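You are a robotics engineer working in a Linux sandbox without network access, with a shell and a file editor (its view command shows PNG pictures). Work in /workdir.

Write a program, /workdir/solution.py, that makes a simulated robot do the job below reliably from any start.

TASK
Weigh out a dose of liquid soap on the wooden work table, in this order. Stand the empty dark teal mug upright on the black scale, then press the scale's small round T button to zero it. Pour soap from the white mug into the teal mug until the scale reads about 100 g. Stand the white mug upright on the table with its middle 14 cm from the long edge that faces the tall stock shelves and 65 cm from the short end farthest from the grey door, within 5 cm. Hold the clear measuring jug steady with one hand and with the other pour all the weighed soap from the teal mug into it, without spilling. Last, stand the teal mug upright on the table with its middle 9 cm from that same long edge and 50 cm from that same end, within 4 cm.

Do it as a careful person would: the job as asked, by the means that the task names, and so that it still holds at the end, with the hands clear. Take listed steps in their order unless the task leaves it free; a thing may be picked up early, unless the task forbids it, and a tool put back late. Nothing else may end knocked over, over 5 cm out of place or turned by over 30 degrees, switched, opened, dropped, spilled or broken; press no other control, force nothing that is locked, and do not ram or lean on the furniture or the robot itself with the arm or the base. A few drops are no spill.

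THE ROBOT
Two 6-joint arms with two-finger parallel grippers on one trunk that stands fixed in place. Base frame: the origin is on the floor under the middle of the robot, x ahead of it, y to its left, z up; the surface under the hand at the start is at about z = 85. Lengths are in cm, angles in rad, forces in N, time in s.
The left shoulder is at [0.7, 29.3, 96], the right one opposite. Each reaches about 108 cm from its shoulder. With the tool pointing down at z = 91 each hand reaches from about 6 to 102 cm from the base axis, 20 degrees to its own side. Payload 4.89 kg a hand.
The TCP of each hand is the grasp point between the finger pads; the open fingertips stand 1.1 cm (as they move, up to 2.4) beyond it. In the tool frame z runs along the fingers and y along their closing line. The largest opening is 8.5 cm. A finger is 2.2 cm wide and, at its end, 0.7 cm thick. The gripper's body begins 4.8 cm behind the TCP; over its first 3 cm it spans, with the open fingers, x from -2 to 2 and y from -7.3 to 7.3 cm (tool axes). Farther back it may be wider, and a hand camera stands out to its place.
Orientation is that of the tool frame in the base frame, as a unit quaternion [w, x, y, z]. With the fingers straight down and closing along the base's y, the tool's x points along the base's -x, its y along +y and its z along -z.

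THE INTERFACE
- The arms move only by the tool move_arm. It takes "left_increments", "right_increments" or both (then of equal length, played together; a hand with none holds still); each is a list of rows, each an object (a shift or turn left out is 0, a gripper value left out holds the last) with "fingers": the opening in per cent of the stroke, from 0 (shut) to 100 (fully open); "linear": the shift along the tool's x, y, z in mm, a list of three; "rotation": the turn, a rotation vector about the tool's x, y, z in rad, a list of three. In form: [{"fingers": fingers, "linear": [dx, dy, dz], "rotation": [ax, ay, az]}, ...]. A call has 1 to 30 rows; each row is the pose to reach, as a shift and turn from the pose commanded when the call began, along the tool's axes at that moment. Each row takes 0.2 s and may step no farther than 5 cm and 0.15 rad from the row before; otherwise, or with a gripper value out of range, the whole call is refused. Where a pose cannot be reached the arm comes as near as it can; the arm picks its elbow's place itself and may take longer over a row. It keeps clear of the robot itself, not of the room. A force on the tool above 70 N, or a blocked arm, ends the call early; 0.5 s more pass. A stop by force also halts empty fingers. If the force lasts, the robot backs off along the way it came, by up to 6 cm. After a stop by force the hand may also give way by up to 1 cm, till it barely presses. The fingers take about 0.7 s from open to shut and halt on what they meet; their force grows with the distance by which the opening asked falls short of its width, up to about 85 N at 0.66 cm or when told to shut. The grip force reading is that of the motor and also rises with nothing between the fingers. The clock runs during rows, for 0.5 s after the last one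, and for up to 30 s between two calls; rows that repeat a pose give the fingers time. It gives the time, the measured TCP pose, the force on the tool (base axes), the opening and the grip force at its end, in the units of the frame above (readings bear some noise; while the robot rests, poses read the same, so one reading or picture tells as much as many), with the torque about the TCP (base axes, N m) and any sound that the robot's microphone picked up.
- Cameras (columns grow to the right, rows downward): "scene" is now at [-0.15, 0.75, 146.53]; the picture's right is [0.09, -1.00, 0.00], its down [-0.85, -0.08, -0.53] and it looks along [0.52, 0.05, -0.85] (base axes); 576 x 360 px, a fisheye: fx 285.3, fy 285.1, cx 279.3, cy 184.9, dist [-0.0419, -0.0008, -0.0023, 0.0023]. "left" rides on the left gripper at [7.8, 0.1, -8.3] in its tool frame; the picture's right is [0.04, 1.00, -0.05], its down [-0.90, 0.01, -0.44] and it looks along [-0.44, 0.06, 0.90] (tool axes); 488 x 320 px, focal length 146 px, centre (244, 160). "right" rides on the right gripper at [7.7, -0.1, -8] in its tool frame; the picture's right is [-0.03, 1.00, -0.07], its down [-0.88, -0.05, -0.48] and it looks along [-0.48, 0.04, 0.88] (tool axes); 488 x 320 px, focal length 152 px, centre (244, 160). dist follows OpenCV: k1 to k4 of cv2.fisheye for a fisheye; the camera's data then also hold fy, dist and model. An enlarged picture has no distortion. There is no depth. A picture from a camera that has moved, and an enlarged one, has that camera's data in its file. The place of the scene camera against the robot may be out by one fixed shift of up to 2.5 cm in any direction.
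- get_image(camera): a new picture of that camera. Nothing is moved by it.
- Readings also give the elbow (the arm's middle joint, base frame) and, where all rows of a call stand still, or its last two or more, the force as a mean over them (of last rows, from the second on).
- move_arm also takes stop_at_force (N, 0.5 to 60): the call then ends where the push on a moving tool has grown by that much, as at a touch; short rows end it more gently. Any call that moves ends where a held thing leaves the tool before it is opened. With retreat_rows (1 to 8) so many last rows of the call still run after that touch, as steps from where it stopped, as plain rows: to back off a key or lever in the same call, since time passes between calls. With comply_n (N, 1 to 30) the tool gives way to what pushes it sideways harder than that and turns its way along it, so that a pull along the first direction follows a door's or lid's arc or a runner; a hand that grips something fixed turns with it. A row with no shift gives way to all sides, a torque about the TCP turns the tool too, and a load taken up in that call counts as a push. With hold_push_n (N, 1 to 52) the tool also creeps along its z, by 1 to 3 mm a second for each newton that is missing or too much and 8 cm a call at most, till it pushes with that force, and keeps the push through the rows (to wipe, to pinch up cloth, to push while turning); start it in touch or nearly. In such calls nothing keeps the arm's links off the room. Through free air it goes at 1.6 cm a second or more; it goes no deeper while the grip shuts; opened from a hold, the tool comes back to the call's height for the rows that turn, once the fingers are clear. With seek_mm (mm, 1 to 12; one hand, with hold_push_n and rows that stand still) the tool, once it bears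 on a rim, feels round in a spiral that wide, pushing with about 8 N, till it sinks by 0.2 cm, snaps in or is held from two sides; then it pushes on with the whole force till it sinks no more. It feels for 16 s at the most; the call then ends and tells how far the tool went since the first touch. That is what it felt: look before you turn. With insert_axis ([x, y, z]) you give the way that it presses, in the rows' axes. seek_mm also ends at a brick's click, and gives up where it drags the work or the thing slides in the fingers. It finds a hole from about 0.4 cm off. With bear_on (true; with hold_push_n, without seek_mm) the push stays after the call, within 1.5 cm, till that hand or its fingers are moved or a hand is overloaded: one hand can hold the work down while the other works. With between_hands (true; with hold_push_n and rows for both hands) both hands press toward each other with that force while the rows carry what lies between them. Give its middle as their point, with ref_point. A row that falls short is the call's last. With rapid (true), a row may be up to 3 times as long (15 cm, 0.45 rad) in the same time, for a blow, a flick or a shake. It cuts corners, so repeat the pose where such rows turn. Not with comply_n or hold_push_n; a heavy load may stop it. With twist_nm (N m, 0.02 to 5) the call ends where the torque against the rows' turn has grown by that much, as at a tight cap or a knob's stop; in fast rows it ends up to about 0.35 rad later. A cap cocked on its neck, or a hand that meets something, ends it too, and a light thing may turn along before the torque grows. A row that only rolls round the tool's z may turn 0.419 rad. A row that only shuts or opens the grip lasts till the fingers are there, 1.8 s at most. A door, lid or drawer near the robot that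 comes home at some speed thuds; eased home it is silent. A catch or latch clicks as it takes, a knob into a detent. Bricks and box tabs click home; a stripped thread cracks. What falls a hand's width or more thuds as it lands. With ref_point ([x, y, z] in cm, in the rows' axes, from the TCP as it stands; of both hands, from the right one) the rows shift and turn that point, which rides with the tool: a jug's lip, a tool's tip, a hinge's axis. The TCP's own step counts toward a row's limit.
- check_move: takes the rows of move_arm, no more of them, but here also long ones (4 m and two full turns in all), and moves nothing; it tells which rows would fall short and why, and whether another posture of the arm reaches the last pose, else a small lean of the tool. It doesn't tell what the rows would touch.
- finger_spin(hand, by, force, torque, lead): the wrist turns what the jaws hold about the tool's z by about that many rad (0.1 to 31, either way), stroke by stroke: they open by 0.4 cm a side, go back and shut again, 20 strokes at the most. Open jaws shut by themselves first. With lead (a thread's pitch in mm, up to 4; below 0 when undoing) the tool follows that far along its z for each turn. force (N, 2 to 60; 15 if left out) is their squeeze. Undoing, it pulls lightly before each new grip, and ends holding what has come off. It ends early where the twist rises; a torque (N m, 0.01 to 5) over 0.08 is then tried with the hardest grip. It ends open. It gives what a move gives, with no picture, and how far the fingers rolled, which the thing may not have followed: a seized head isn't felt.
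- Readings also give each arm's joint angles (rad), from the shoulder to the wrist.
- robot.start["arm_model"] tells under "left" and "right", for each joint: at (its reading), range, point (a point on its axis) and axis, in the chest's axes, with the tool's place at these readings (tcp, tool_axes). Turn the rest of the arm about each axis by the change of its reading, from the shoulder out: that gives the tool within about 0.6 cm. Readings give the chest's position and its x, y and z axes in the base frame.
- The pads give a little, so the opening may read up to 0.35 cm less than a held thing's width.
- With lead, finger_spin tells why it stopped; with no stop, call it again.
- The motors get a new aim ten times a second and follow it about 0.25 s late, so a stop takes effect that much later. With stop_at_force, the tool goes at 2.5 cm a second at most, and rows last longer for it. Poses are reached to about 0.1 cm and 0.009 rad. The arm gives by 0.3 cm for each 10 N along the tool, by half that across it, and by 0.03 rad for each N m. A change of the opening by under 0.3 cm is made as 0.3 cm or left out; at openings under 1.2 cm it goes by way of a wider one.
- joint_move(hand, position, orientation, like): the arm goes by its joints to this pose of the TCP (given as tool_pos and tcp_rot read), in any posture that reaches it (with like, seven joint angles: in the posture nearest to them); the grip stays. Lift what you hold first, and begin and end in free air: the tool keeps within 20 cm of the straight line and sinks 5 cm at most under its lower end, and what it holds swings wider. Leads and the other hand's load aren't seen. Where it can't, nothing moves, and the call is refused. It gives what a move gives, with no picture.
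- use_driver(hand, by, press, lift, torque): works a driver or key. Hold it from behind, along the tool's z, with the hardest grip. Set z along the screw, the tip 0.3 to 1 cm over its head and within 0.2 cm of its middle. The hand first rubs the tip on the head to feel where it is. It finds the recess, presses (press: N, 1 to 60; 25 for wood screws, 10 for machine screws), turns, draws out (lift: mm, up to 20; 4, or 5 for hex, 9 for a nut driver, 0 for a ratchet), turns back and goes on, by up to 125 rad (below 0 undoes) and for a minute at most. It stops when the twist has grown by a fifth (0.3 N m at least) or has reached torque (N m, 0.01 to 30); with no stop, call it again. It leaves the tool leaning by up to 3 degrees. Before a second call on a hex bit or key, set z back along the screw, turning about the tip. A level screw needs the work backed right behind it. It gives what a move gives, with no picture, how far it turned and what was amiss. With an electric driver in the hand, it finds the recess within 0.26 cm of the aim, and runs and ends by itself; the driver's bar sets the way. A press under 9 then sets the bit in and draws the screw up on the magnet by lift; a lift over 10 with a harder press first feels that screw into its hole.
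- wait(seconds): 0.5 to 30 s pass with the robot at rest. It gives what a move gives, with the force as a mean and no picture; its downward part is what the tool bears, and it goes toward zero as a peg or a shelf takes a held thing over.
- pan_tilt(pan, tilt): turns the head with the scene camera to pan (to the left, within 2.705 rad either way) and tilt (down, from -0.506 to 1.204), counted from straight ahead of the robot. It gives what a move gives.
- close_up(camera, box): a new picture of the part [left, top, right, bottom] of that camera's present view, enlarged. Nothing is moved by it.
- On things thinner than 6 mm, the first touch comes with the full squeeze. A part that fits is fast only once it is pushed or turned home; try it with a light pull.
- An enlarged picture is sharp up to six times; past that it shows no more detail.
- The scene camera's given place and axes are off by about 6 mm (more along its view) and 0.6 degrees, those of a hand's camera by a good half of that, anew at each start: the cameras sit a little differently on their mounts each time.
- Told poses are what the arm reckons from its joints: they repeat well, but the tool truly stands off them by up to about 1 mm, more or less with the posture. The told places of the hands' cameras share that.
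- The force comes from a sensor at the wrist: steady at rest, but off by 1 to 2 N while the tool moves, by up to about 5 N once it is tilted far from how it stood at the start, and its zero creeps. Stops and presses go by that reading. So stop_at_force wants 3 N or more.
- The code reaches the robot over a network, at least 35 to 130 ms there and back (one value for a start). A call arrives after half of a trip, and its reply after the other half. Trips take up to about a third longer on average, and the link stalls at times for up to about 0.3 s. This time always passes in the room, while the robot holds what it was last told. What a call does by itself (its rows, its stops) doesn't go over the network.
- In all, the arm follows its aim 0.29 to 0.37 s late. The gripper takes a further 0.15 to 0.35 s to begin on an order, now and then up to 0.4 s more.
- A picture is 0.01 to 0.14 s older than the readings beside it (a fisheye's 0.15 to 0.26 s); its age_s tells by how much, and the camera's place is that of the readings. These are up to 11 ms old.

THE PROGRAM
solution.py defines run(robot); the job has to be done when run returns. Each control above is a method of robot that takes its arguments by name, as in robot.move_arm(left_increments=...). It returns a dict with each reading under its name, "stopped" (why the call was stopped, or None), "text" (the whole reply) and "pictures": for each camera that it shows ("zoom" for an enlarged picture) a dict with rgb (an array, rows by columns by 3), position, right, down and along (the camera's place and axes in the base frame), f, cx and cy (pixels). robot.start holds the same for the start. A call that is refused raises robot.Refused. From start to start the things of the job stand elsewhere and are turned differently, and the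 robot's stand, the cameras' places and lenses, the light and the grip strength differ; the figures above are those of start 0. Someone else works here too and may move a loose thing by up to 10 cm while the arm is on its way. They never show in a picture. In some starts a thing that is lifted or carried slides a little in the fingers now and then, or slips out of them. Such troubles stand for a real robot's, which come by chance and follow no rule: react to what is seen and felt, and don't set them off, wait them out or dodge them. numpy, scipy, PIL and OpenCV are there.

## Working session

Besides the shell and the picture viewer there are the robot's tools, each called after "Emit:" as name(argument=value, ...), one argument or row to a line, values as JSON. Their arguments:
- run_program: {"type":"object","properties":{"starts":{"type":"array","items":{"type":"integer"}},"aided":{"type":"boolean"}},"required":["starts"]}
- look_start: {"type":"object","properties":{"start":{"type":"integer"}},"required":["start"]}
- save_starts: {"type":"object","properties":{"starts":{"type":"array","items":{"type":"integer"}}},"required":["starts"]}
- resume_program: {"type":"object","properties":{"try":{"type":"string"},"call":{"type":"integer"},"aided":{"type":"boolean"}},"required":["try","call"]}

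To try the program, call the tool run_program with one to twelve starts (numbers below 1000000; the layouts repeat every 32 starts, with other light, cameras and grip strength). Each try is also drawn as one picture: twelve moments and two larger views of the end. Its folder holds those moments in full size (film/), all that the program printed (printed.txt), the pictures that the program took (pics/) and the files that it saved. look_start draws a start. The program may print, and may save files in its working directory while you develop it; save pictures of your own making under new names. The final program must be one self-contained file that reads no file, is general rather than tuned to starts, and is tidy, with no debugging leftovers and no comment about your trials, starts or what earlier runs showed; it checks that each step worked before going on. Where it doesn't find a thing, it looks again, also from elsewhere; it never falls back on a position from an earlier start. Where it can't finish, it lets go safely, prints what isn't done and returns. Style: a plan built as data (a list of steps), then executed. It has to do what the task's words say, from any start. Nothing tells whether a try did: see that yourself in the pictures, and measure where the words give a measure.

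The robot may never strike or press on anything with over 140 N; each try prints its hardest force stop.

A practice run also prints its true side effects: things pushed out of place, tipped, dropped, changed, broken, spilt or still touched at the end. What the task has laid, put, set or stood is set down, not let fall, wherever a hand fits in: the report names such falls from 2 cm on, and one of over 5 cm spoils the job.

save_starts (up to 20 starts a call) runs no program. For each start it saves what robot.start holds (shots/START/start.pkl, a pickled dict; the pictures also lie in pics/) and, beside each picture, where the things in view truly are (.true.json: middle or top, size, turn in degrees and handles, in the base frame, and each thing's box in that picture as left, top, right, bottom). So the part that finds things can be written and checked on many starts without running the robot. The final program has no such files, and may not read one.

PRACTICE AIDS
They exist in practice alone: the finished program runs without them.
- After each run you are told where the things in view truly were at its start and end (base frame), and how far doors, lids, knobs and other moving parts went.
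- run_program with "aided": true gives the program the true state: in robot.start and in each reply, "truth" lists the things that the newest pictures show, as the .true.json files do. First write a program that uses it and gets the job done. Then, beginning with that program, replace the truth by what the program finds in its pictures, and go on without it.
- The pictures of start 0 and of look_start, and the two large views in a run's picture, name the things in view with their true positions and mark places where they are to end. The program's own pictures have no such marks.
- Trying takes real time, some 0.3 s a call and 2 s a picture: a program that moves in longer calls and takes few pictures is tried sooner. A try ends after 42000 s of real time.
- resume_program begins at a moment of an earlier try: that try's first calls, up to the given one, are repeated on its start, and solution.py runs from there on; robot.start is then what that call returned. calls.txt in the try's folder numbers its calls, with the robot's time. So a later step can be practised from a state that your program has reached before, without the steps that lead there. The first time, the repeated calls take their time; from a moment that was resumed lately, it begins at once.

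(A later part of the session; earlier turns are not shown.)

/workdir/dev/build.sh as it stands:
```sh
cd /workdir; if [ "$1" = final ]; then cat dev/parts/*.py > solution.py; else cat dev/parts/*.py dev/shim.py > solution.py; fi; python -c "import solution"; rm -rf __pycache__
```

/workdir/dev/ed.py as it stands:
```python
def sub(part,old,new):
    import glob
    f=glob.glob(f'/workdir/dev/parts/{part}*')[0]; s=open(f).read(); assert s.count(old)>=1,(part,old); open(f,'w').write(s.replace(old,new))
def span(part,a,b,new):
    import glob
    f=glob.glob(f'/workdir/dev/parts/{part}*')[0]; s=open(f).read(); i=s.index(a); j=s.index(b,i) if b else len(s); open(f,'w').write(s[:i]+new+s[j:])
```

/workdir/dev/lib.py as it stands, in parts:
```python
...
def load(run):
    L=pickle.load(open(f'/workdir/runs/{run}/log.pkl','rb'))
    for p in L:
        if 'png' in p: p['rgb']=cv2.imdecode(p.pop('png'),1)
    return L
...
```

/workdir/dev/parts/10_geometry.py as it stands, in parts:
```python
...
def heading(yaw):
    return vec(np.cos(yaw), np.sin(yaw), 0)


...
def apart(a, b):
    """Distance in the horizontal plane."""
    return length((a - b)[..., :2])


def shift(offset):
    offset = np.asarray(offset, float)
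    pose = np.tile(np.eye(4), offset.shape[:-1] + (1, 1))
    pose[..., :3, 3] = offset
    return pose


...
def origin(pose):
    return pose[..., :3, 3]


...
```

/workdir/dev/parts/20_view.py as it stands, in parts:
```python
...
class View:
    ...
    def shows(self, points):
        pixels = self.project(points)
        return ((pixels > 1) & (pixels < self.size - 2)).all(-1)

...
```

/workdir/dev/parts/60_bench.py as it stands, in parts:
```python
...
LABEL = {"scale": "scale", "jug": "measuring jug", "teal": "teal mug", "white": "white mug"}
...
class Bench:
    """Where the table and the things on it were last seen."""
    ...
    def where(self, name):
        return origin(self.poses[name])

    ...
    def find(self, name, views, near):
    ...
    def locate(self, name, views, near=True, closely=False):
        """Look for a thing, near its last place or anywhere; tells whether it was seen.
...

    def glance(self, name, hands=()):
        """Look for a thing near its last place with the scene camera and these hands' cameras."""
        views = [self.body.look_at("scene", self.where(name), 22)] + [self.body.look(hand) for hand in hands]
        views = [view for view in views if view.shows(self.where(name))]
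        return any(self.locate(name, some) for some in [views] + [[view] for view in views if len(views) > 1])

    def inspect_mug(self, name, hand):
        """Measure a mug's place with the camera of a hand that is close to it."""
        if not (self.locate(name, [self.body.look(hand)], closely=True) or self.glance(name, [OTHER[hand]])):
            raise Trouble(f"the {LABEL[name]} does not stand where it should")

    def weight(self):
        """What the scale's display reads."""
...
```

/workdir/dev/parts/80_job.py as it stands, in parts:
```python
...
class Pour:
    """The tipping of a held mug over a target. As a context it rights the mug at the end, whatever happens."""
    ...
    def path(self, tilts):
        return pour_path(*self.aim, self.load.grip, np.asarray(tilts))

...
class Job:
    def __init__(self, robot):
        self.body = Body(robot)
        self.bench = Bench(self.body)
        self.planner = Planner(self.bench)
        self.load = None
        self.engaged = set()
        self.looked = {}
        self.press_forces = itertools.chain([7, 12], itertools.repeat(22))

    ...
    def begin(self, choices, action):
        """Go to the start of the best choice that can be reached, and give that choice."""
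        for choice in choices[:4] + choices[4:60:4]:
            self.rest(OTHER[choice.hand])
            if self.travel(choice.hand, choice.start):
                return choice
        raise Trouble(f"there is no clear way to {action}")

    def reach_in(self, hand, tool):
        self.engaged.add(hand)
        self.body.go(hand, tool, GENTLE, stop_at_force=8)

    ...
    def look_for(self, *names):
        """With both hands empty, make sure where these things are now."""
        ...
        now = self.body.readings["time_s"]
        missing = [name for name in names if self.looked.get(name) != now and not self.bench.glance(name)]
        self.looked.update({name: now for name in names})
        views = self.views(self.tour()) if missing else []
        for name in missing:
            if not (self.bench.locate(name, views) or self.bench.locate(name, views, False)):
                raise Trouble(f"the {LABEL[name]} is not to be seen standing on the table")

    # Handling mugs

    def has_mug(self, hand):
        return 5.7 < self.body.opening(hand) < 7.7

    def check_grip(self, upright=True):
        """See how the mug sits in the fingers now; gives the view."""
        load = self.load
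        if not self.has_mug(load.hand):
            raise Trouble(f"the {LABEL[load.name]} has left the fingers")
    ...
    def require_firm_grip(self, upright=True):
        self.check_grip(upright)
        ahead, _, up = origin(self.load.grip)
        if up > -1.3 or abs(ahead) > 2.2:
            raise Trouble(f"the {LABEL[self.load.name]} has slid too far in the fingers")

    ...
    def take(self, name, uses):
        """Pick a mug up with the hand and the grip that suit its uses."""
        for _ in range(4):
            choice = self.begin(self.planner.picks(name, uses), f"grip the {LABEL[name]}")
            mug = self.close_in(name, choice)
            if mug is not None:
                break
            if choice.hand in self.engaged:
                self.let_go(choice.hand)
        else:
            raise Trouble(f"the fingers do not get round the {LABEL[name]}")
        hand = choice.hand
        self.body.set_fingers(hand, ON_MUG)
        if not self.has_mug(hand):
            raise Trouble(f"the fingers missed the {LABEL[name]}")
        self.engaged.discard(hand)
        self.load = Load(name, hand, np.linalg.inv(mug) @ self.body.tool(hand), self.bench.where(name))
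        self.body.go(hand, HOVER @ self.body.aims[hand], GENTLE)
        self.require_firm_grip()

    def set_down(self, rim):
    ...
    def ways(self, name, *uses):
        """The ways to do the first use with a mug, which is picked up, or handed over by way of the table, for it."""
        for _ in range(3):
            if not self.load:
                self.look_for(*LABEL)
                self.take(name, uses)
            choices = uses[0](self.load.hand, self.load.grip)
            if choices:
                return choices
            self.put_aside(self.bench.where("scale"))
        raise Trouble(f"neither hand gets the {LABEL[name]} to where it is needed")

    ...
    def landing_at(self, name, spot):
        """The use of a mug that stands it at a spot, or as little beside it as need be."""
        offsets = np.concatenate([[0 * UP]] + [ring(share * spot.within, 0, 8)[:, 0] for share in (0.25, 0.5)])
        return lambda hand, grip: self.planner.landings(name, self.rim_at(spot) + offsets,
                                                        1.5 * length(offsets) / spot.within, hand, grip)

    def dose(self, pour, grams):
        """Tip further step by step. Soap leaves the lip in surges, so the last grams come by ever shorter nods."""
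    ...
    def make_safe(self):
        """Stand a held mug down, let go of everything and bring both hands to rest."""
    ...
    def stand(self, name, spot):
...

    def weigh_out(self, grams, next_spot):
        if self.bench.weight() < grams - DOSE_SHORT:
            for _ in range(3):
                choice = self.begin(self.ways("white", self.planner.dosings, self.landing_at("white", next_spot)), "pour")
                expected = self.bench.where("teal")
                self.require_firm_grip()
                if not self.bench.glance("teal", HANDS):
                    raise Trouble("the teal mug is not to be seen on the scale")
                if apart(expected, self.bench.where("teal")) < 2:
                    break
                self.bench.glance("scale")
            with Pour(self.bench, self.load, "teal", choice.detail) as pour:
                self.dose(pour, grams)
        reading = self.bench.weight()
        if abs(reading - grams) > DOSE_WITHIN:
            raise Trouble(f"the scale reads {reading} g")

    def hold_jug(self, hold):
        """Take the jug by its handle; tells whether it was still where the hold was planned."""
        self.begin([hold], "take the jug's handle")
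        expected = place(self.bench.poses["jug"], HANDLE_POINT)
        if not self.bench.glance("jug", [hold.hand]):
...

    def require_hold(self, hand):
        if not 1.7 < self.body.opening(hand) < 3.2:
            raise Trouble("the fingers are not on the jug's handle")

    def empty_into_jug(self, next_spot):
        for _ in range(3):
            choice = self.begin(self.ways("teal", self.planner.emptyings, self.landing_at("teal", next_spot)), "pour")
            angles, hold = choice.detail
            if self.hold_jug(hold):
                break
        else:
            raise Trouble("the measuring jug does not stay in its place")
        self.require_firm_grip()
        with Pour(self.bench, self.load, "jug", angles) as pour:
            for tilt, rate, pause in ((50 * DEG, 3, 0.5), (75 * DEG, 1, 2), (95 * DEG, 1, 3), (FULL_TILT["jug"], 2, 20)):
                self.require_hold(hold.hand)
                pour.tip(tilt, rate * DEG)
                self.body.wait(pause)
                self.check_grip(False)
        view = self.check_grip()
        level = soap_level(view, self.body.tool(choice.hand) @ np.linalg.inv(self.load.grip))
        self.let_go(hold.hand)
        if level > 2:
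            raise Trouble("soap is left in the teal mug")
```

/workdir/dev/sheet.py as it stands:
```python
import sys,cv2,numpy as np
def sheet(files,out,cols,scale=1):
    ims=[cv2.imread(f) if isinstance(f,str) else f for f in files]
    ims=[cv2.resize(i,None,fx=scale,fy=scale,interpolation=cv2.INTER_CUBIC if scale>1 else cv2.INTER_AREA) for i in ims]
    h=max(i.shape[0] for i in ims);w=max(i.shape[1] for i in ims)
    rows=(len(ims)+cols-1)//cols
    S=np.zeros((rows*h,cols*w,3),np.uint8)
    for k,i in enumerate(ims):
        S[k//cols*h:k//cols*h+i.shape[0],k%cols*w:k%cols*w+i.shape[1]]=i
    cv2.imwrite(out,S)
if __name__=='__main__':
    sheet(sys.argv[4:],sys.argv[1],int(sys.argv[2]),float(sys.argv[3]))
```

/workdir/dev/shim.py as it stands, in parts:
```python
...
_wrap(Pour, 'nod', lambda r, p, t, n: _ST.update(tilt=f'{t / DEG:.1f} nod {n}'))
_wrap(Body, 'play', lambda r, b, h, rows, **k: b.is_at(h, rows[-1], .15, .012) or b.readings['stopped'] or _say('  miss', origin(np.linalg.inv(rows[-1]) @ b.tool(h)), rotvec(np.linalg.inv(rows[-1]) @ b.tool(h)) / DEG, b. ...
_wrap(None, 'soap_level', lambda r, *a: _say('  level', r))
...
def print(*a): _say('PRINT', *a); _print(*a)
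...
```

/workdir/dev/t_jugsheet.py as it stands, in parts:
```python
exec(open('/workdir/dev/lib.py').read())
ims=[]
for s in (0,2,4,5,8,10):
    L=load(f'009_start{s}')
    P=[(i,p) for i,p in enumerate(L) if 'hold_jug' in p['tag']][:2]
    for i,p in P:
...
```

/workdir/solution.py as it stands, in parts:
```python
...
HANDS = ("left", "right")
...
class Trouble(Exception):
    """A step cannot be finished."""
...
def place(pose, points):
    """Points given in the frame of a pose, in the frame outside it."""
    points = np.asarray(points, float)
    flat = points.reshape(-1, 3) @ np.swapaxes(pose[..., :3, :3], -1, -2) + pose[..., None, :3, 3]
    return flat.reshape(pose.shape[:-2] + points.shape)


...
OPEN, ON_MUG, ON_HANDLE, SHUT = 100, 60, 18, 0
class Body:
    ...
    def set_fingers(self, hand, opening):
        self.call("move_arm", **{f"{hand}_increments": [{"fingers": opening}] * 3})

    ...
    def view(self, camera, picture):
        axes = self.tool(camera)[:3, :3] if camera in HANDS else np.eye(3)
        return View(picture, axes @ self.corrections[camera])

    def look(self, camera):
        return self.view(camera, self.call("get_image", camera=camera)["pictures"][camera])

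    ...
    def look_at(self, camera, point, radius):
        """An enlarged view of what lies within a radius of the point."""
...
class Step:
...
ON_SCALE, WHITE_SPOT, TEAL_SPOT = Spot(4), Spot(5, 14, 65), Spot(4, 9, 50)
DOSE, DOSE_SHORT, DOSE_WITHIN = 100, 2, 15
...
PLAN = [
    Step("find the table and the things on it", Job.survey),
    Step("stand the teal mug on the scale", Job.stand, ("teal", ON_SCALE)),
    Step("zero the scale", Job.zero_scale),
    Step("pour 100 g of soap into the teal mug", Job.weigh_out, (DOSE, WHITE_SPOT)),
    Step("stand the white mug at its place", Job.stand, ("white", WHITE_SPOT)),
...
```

View /workdir/pics/a.png

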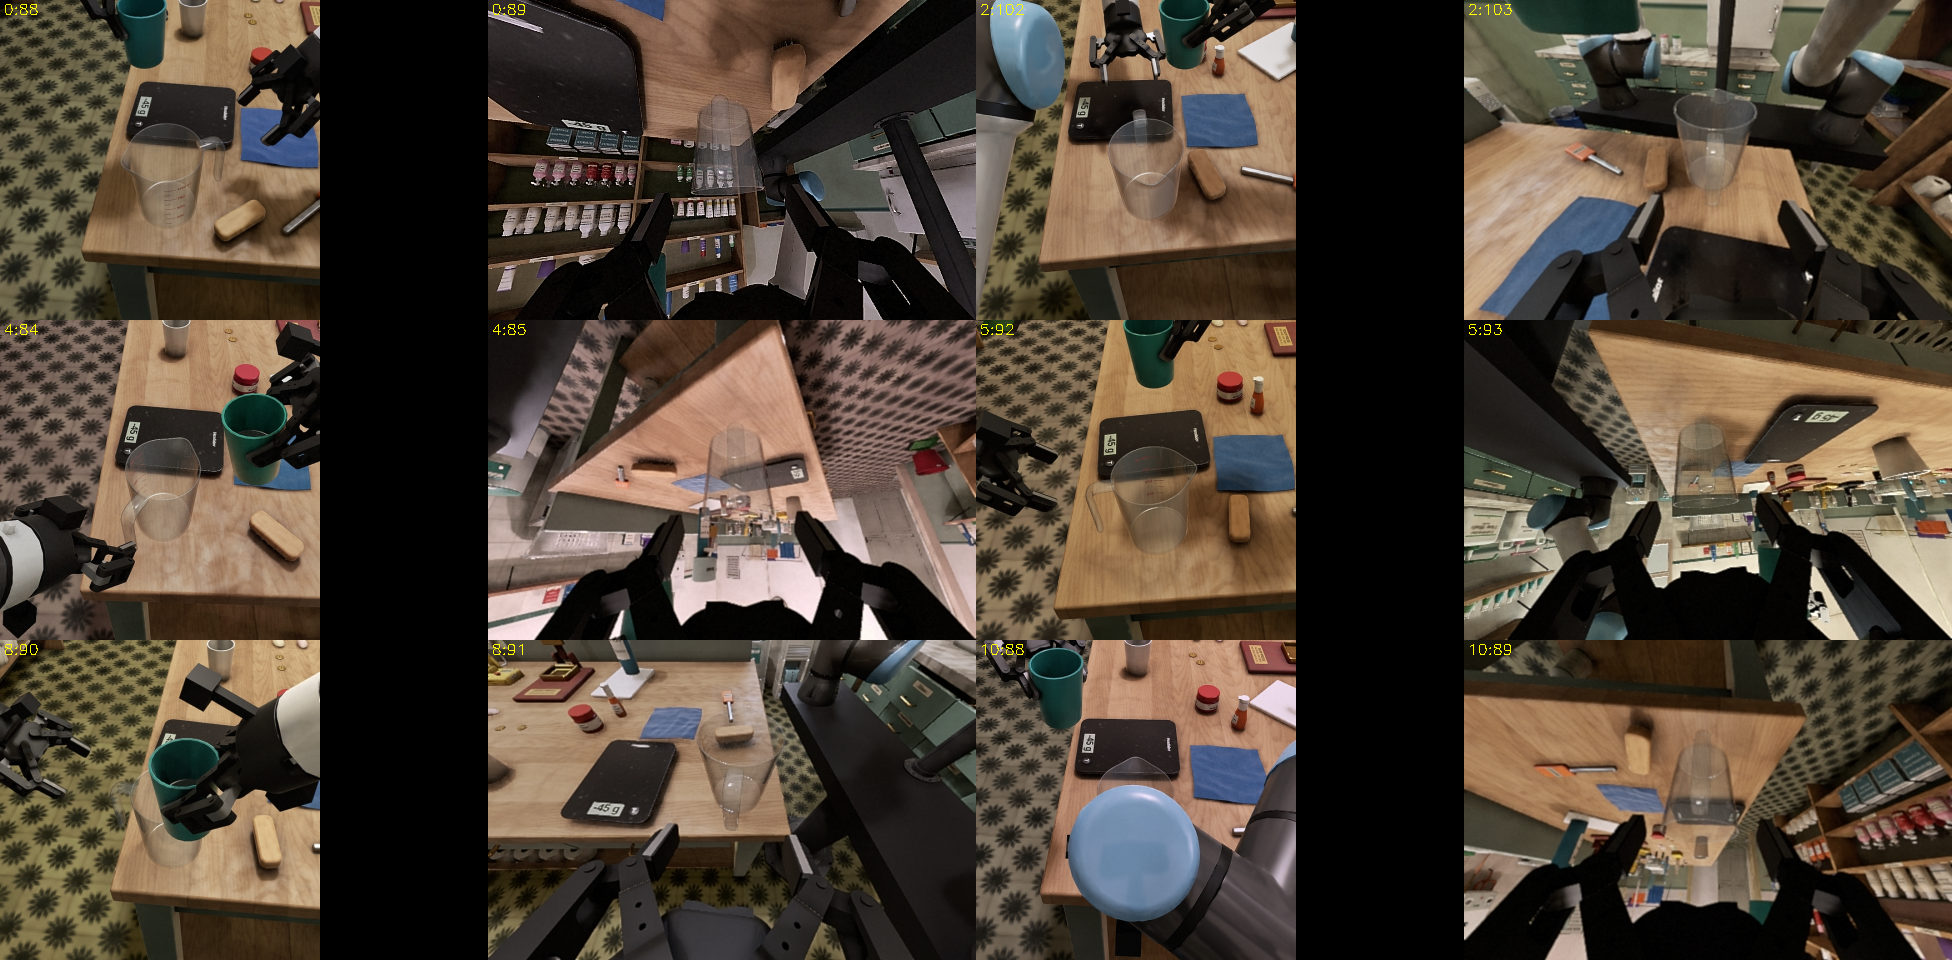

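```bash
cd /workdir && cat > dev/t_moved.py <<'E'
import sys,glob,pickle,numpy as np
np.set_printoptions(precision=1,suppress=True)
for d in sorted(glob.glob(f'/workdir/runs/{sys.argv[1]}*'),key=lambda s:int(s.split('start')[1])):
    try: L=pickle.load(open(d+'/log.pkl','rb'))
    except Exception: continue
    last={}; out=[]
    for i,p in enumerate(L):
        T=p['st'].get('truth') or []
        names=[t['name'] for t in T]
        for t in T:
            if 'centre' not in t: continue
            c=np.array(t['centre']); n=t['name']
            if n=='tooth mug':
                held=min(np.linalg.norm(c-p['st'][h+'_tool_pos']) for h in('left','right'))<4
                seen=last.setdefault(n,[])
                if not held and len(seen)>=2 and min(np.linalg.norm(c-x) for x in seen)>0.7 and 'set_down' not in p['tag']: out.append(f"p{i} t{p['st']['time_s']:.0f} mug now {c} ({min(np.linalg.norm(c-x) for x in seen):.1f}) {p['tag']}")
                if not held and (not seen or min(np.linalg.norm(c-x) for x in seen)>0.7): seen.append(c)
            else:
                seen=last.setdefault(n,[])
                if names.count(n)==1 and seen and 0.7<min(np.linalg.norm(c-x) for x in seen)<12 and c[2]>80 and 30<c[0]<120 and abs(c[1])<50: out.append(f"p{i} t{p['st']['time_s']:.0f} {n} {seen[-1]} -> {c}")
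                if not seen or min(np.linalg.norm(c-x) for x in seen)>0.7: seen.append(c)
    print(d.split('/')[-1],out[:5])
E
python dev/t_moved.py 009; python dev/t_moved.py 008; grep -h BEGIN runs/009_start2/log.txt | cut -c1-150
```

```text
009_start0 []
009_start2 []
009_start3 []
009_start4 []
009_start5 []
009_start6 []
009_start7 []
009_start8 []
009_start9 []
009_start10 []
008_start0 []
008_start1 []
 26   39.0 p16  BEGIN grip the teal mug left [83.52 27.2  98.14] y-112 p45  cost 0.2 # 0
 36   55.9 p20  BEGIN stand the teal mug there left [ 61.3   12.15 100.28] y-143 p45  cost 0.05 # 0
 50   76.9 p28  BEGIN press the button left [54.68 21.97 96.4 ] y-90 p65  cost 0.35 # 0
 66  102.5 p37  BEGIN grip the white mug left [86.24 -4.68 98.14] y-82 p45  cost 0.87 # 0
 76  121.7 p41  BEGIN pour left [ 65.67  20.13 106.8 ] y-120 p44 [-120.    0.] cost 0.13 # 0
156  214.3 p81  BEGIN stand the white mug there left [93.4  16.51 98.49] y-60 p44  cost 0.14 # 0
168  237.7 p87  BEGIN grip the teal mug left [62.94 19.56 97.67] y-105 p25  cost 3.34 # 0
178  254.6 p91  BEGIN put the teal mug down left [76.24 17.07 98.59] y-60 p26  cost 1.06 # 0
190  279.9 p97  BEGIN grip the teal mug right [72.96 10.32 97.07] y60 p35  cost 2.38 # 0
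200  297.9 p101 BEGIN pour right [ 50.78  -0.4  115.79] y100 p37 [150. -50.] cost 1.3 # 0
201  303.0 p101 BEGIN take the jug's handle left [ 56.32   9.97 100.12] y-168 p20  cost 0.07 # 0
227  391.3 p109 BEGIN stand the teal mug there right [78.08 18.71 98.49] y68 p36  cost 0.63 # 1
```

```bash
cd /workdir && git status >/dev/null 2>&1; cp -r dev/parts dev/parts_009 2>/dev/null; grep -n "still_there\|require_unmoved" dev/parts/*.py; cat > dev/t_still.py <<'E'
exec(open('/workdir/dev/lib.py').read())
rng=np.random.default_rng(0)
for s in (0,2,3,4,5,6,7,8,9,10):
    L=load(f'009_start{s}')
    for name,tag,n in (('jug','hold_jug',2),('teal','weigh_out glance',3)):
        P=[p for p in L if tag in p['tag']][:n]
        b=Bench(None); b.table=P[0]['table']; b.poses=dict(P[0]['poses']); prior=b.poses[name]
        views=[v for v in map(vw,P) if v.shows(b.where(name))]
        out=[]
        for d in (0,2.5,5,9):
            b.poses[name]=shift(d*heading(rng.uniform(0,7)))@prior
            pose,q=b.find(name,views,True)
            out.append(f"{d}: {apart(origin(pose),b.where(name)):.1f} q{q:.2f}")
        print(s,name,len(views),' | '.join(out))
E
python dev/t_still.py
```

```text
0 jug 2 0: 0.1 q0.38 | 2.5: 2.6 q0.38 | 5: 5.0 q0.38 | 9: 9.0 q0.38
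0 teal 3 0: 0.2 q0.34 | 2.5: 2.3 q0.34 | 5: 5.1 q0.34 | 9: 8.9 q0.34
2 jug 2 0: 0.2 q0.35 | 2.5: 2.4 q0.35 | 5: 4.8 q0.35 | 9: 8.9 q0.35
2 teal 3 0: 0.2 q0.42 | 2.5: 2.6 q0.42 | 5: 5.2 q0.42 | 9: 9.0 q0.42
3 jug 2 0: 0.1 q0.25 | 2.5: 2.5 q0.25 | 5: 5.1 q0.25 | 9: 9.1 q0.25
3 teal 3 0: 0.4 q0.37 | 2.5: 2.5 q0.37 | 5: 5.3 q0.37 | 9: 9.2 q0.37
4 jug 2 0: 0.0 q0.24 | 2.5: 2.5 q0.24 | 5: 5.0 q0.24 | 9: 9.0 q0.24
4 teal 3 0: 0.2 q0.27 | 2.5: 2.4 q0.27 | 5: 4.9 q0.27 | 9: 9.2 q0.27
5 jug 2 0: 0.1 q0.31 | 2.5: 2.4 q0.31 | 5: 5.1 q0.31 | 9: 9.1 q0.31
5 teal 3 0: 0.4 q0.40 | 2.5: 2.1 q0.40 | 5: 4.7 q0.40 | 9: 9.4 q0.40
6 jug 2 0: 0.1 q0.24 | 2.5: 2.5 q0.24 | 5: 5.1 q0.24 | 9: 9.0 q0.24
6 teal 3 0: 0.2 q0.43 | 2.5: 2.6 q0.43 | 5: 5.2 q0.43 | 9: 8.8 q0.43
7 jug 2 0: 0.1 q0.29 | 2.5: 2.6 q0.29 | 5: 5.1 q0.29 | 9: 9.0 q0.29
7 teal 3 0: 0.2 q0.45 | 2.5: 2.3 q0.45 | 5: 5.1 q0.45 | 9: 8.9 q0.45
8 jug 2 0: 0.2 q0.20 | 2.5: 2.4 q0.20 | 5: 4.9 q0.20 | 9: 8.8 q0.20
8 teal 3 0: 0.2 q0.32 | 2.5: 2.7 q0.32 | 5: 5.1 q0.32 | 9: 8.9 q0.32
9 jug 2 0: 0.1 q0.36 | 2.5: 2.4 q0.36 | 5: 5.1 q0.36 | 9: 9.0 q0.36
9 teal 3 0: 0.1 q0.42 | 2.5: 2.5 q0.42 | 5: 5.0 q0.42 | 9: 8.9 q0.42
10 jug 2 0: 0.1 q0.18 | 2.5: 2.4 q0.18 | 5: 5.1 q0.18 | 9: 9.1 q0.18
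10 teal 3 0: 0.4 q0.49 | 2.5: 2.2 q0.49 | 5: 4.7 q0.49 | 9: 9.4 q0.49
```

```bash
cd /workdir && grep -c "still_there" dev/parts/60_bench.py; python - <<'E'
import sys; sys.path.insert(0,'dev')
from ed import *
if 'still_there' not in open('dev/parts/60_bench.py').read():
    span('60','    def glance(self, name, hands=()):','    def inspect_mug','''    def views_of(self, name, hands):
        """Views of a thing's last place from the scene camera and these hands' cameras."""
        views = [self.body.look(hand) for hand in hands]
        return [self.body.look_at("scene", self.where(name), 22)] + [view for view in views if view.shows(self.where(name))]

    def glance(self, name, hands=()):
        """Look for a thing near its last place; tells whether it was seen."""
        views = self.views_of(name, hands)
        return any(self.locate(name, some) for some in [views] + [[view] for view in views if len(views) > 1])

    def still_there(self, name, hands):
        """Whether the best fit for a thing, faint as it may be behind the arms, is at its last place."""
        pose, _ = self.find(name, self.views_of(name, hands), True)
        return apart(origin(pose), self.where(name)) < 1.1

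''')
    sub('80','''        self.looked = {}
''','''        self.looked, self.doubted = {}, {}
''')
    sub('80','''    # Handling mugs
''','''    def require_unmoved(self, name, hands):
        """Look once more just before using a thing. A place that a clear view has borne out is not doubted again."""
        spot = self.bench.where(name)
        if name in self.doubted and apart(self.doubted[name], spot) < 0.5:
            return
        if not self.bench.still_there(name, hands):
            self.doubted[name] = spot
            raise Trouble(f"the {LABEL[name]} seems to have been moved")

    # Handling mugs
''')
    span('80','    def weigh_out(self','    def require_hold','''    def weigh_out(self, grams, next_spot):
        self.look_for(*LABEL)
        self.stand("teal", ON_SCALE)
        if self.bench.weight() < grams - DOSE_SHORT:
            choice = self.begin(self.ways("white", self.planner.dosings, self.landing_at("white", next_spot)), "pour")
            self.require_firm_grip()
            self.require_unmoved("teal", HANDS)
            with Pour(self.bench, self.load, "teal", choice.detail) as pour:
                self.dose(pour, grams)
        reading = self.bench.weight()
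        if abs(reading - grams) > DOSE_WITHIN:
            raise Trouble(f"the scale reads {reading} g")

    def hold_jug(self, hold):
        self.begin([hold], "take the jug's handle")
        self.require_unmoved("jug", [hold.hand])
        self.reach_in(hold.hand, self.bench.poses["jug"] @ hold.detail)
        self.body.set_fingers(hold.hand, ON_HANDLE)
        self.require_hold(hold.hand)

''')
    span('80','''        for _ in range(3):
            choice = self.begin(self.ways("teal", self.planner.emptyings''','''        self.require_firm_grip()
        with Pour(self.bench, self.load, "jug"''','''        choice = self.begin(self.ways("teal", self.planner.emptyings, self.landing_at("teal", next_spot)), "pour")
        angles, hold = choice.detail
        self.hold_jug(hold)
''')
E
cat > dev/extra_weigh.py <<'E'
def _residual(job):
    job.stand("teal", ON_SCALE); job.make_safe(); print("RESIDUAL", job.bench.weight())
PLAN.append(Step("dev: weigh what is left", _residual))
E
sed -i 's/b.is_at(h, rows\[-1\], .15, .012)/b.is_at(h, rows[-1], .45, .03)/' dev/shim.py
bash dev/build.sh && cat dev/extra_weigh.py >> solution.py && python -c "import solution" && sed -n '/def weigh_out/,$p' dev/parts/80_job.py
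```

```text
0
    def weigh_out(self, grams, next_spot):
        self.look_for(*LABEL)
        self.stand("teal", ON_SCALE)
        if self.bench.weight() < grams - DOSE_SHORT:
            choice = self.begin(self.ways("white", self.planner.dosings, self.landing_at("white", next_spot)), "pour")
            self.require_firm_grip()
            self.require_unmoved("teal", HANDS)
            with Pour(self.bench, self.load, "teal", choice.detail) as pour:
                self.dose(pour, grams)
        reading = self.bench.weight()
        if abs(reading - grams) > DOSE_WITHIN:
            raise Trouble(f"the scale reads {reading} g")

    def hold_jug(self, hold):
        self.begin([hold], "take the jug's handle")
        self.require_unmoved("jug", [hold.hand])
        self.reach_in(hold.hand, self.bench.poses["jug"] @ hold.detail)
        self.body.set_fingers(hold.hand, ON_HANDLE)
        self.require_hold(hold.hand)

    def require_hold(self, hand):
        if not 1.7 < self.body.opening(hand) < 3.2:
            raise Trouble("the fingers are not on the jug's handle")

    def empty_into_jug(self, next_spot):
        choice = self.begin(self.ways("teal", self.planner.emptyings, self.landing_at("teal", next_spot)), "pour")
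        angles, hold = choice.detail
        self.hold_jug(hold)
        self.require_firm_grip()
        with Pour(self.bench, self.load, "jug", angles) as pour:
            for tilt, rate, pause in ((50 * DEG, 3, 0.5), (75 * DEG, 1, 2), (95 * DEG, 1, 3), (FULL_TILT["jug"], 2, 20)):
                self.require_hold(hold.hand)
                pour.tip(tilt, rate * DEG)
                self.body.wait(pause)
                self.check_grip(False)
        view = self.check_grip()
        level = soap_level(view, self.body.tool(choice.hand) @ np.linalg.inv(self.load.grip))
        self.let_go(hold.hand)
        if level > 2:
            raise Trouble("soap is left in the teal mug")
```

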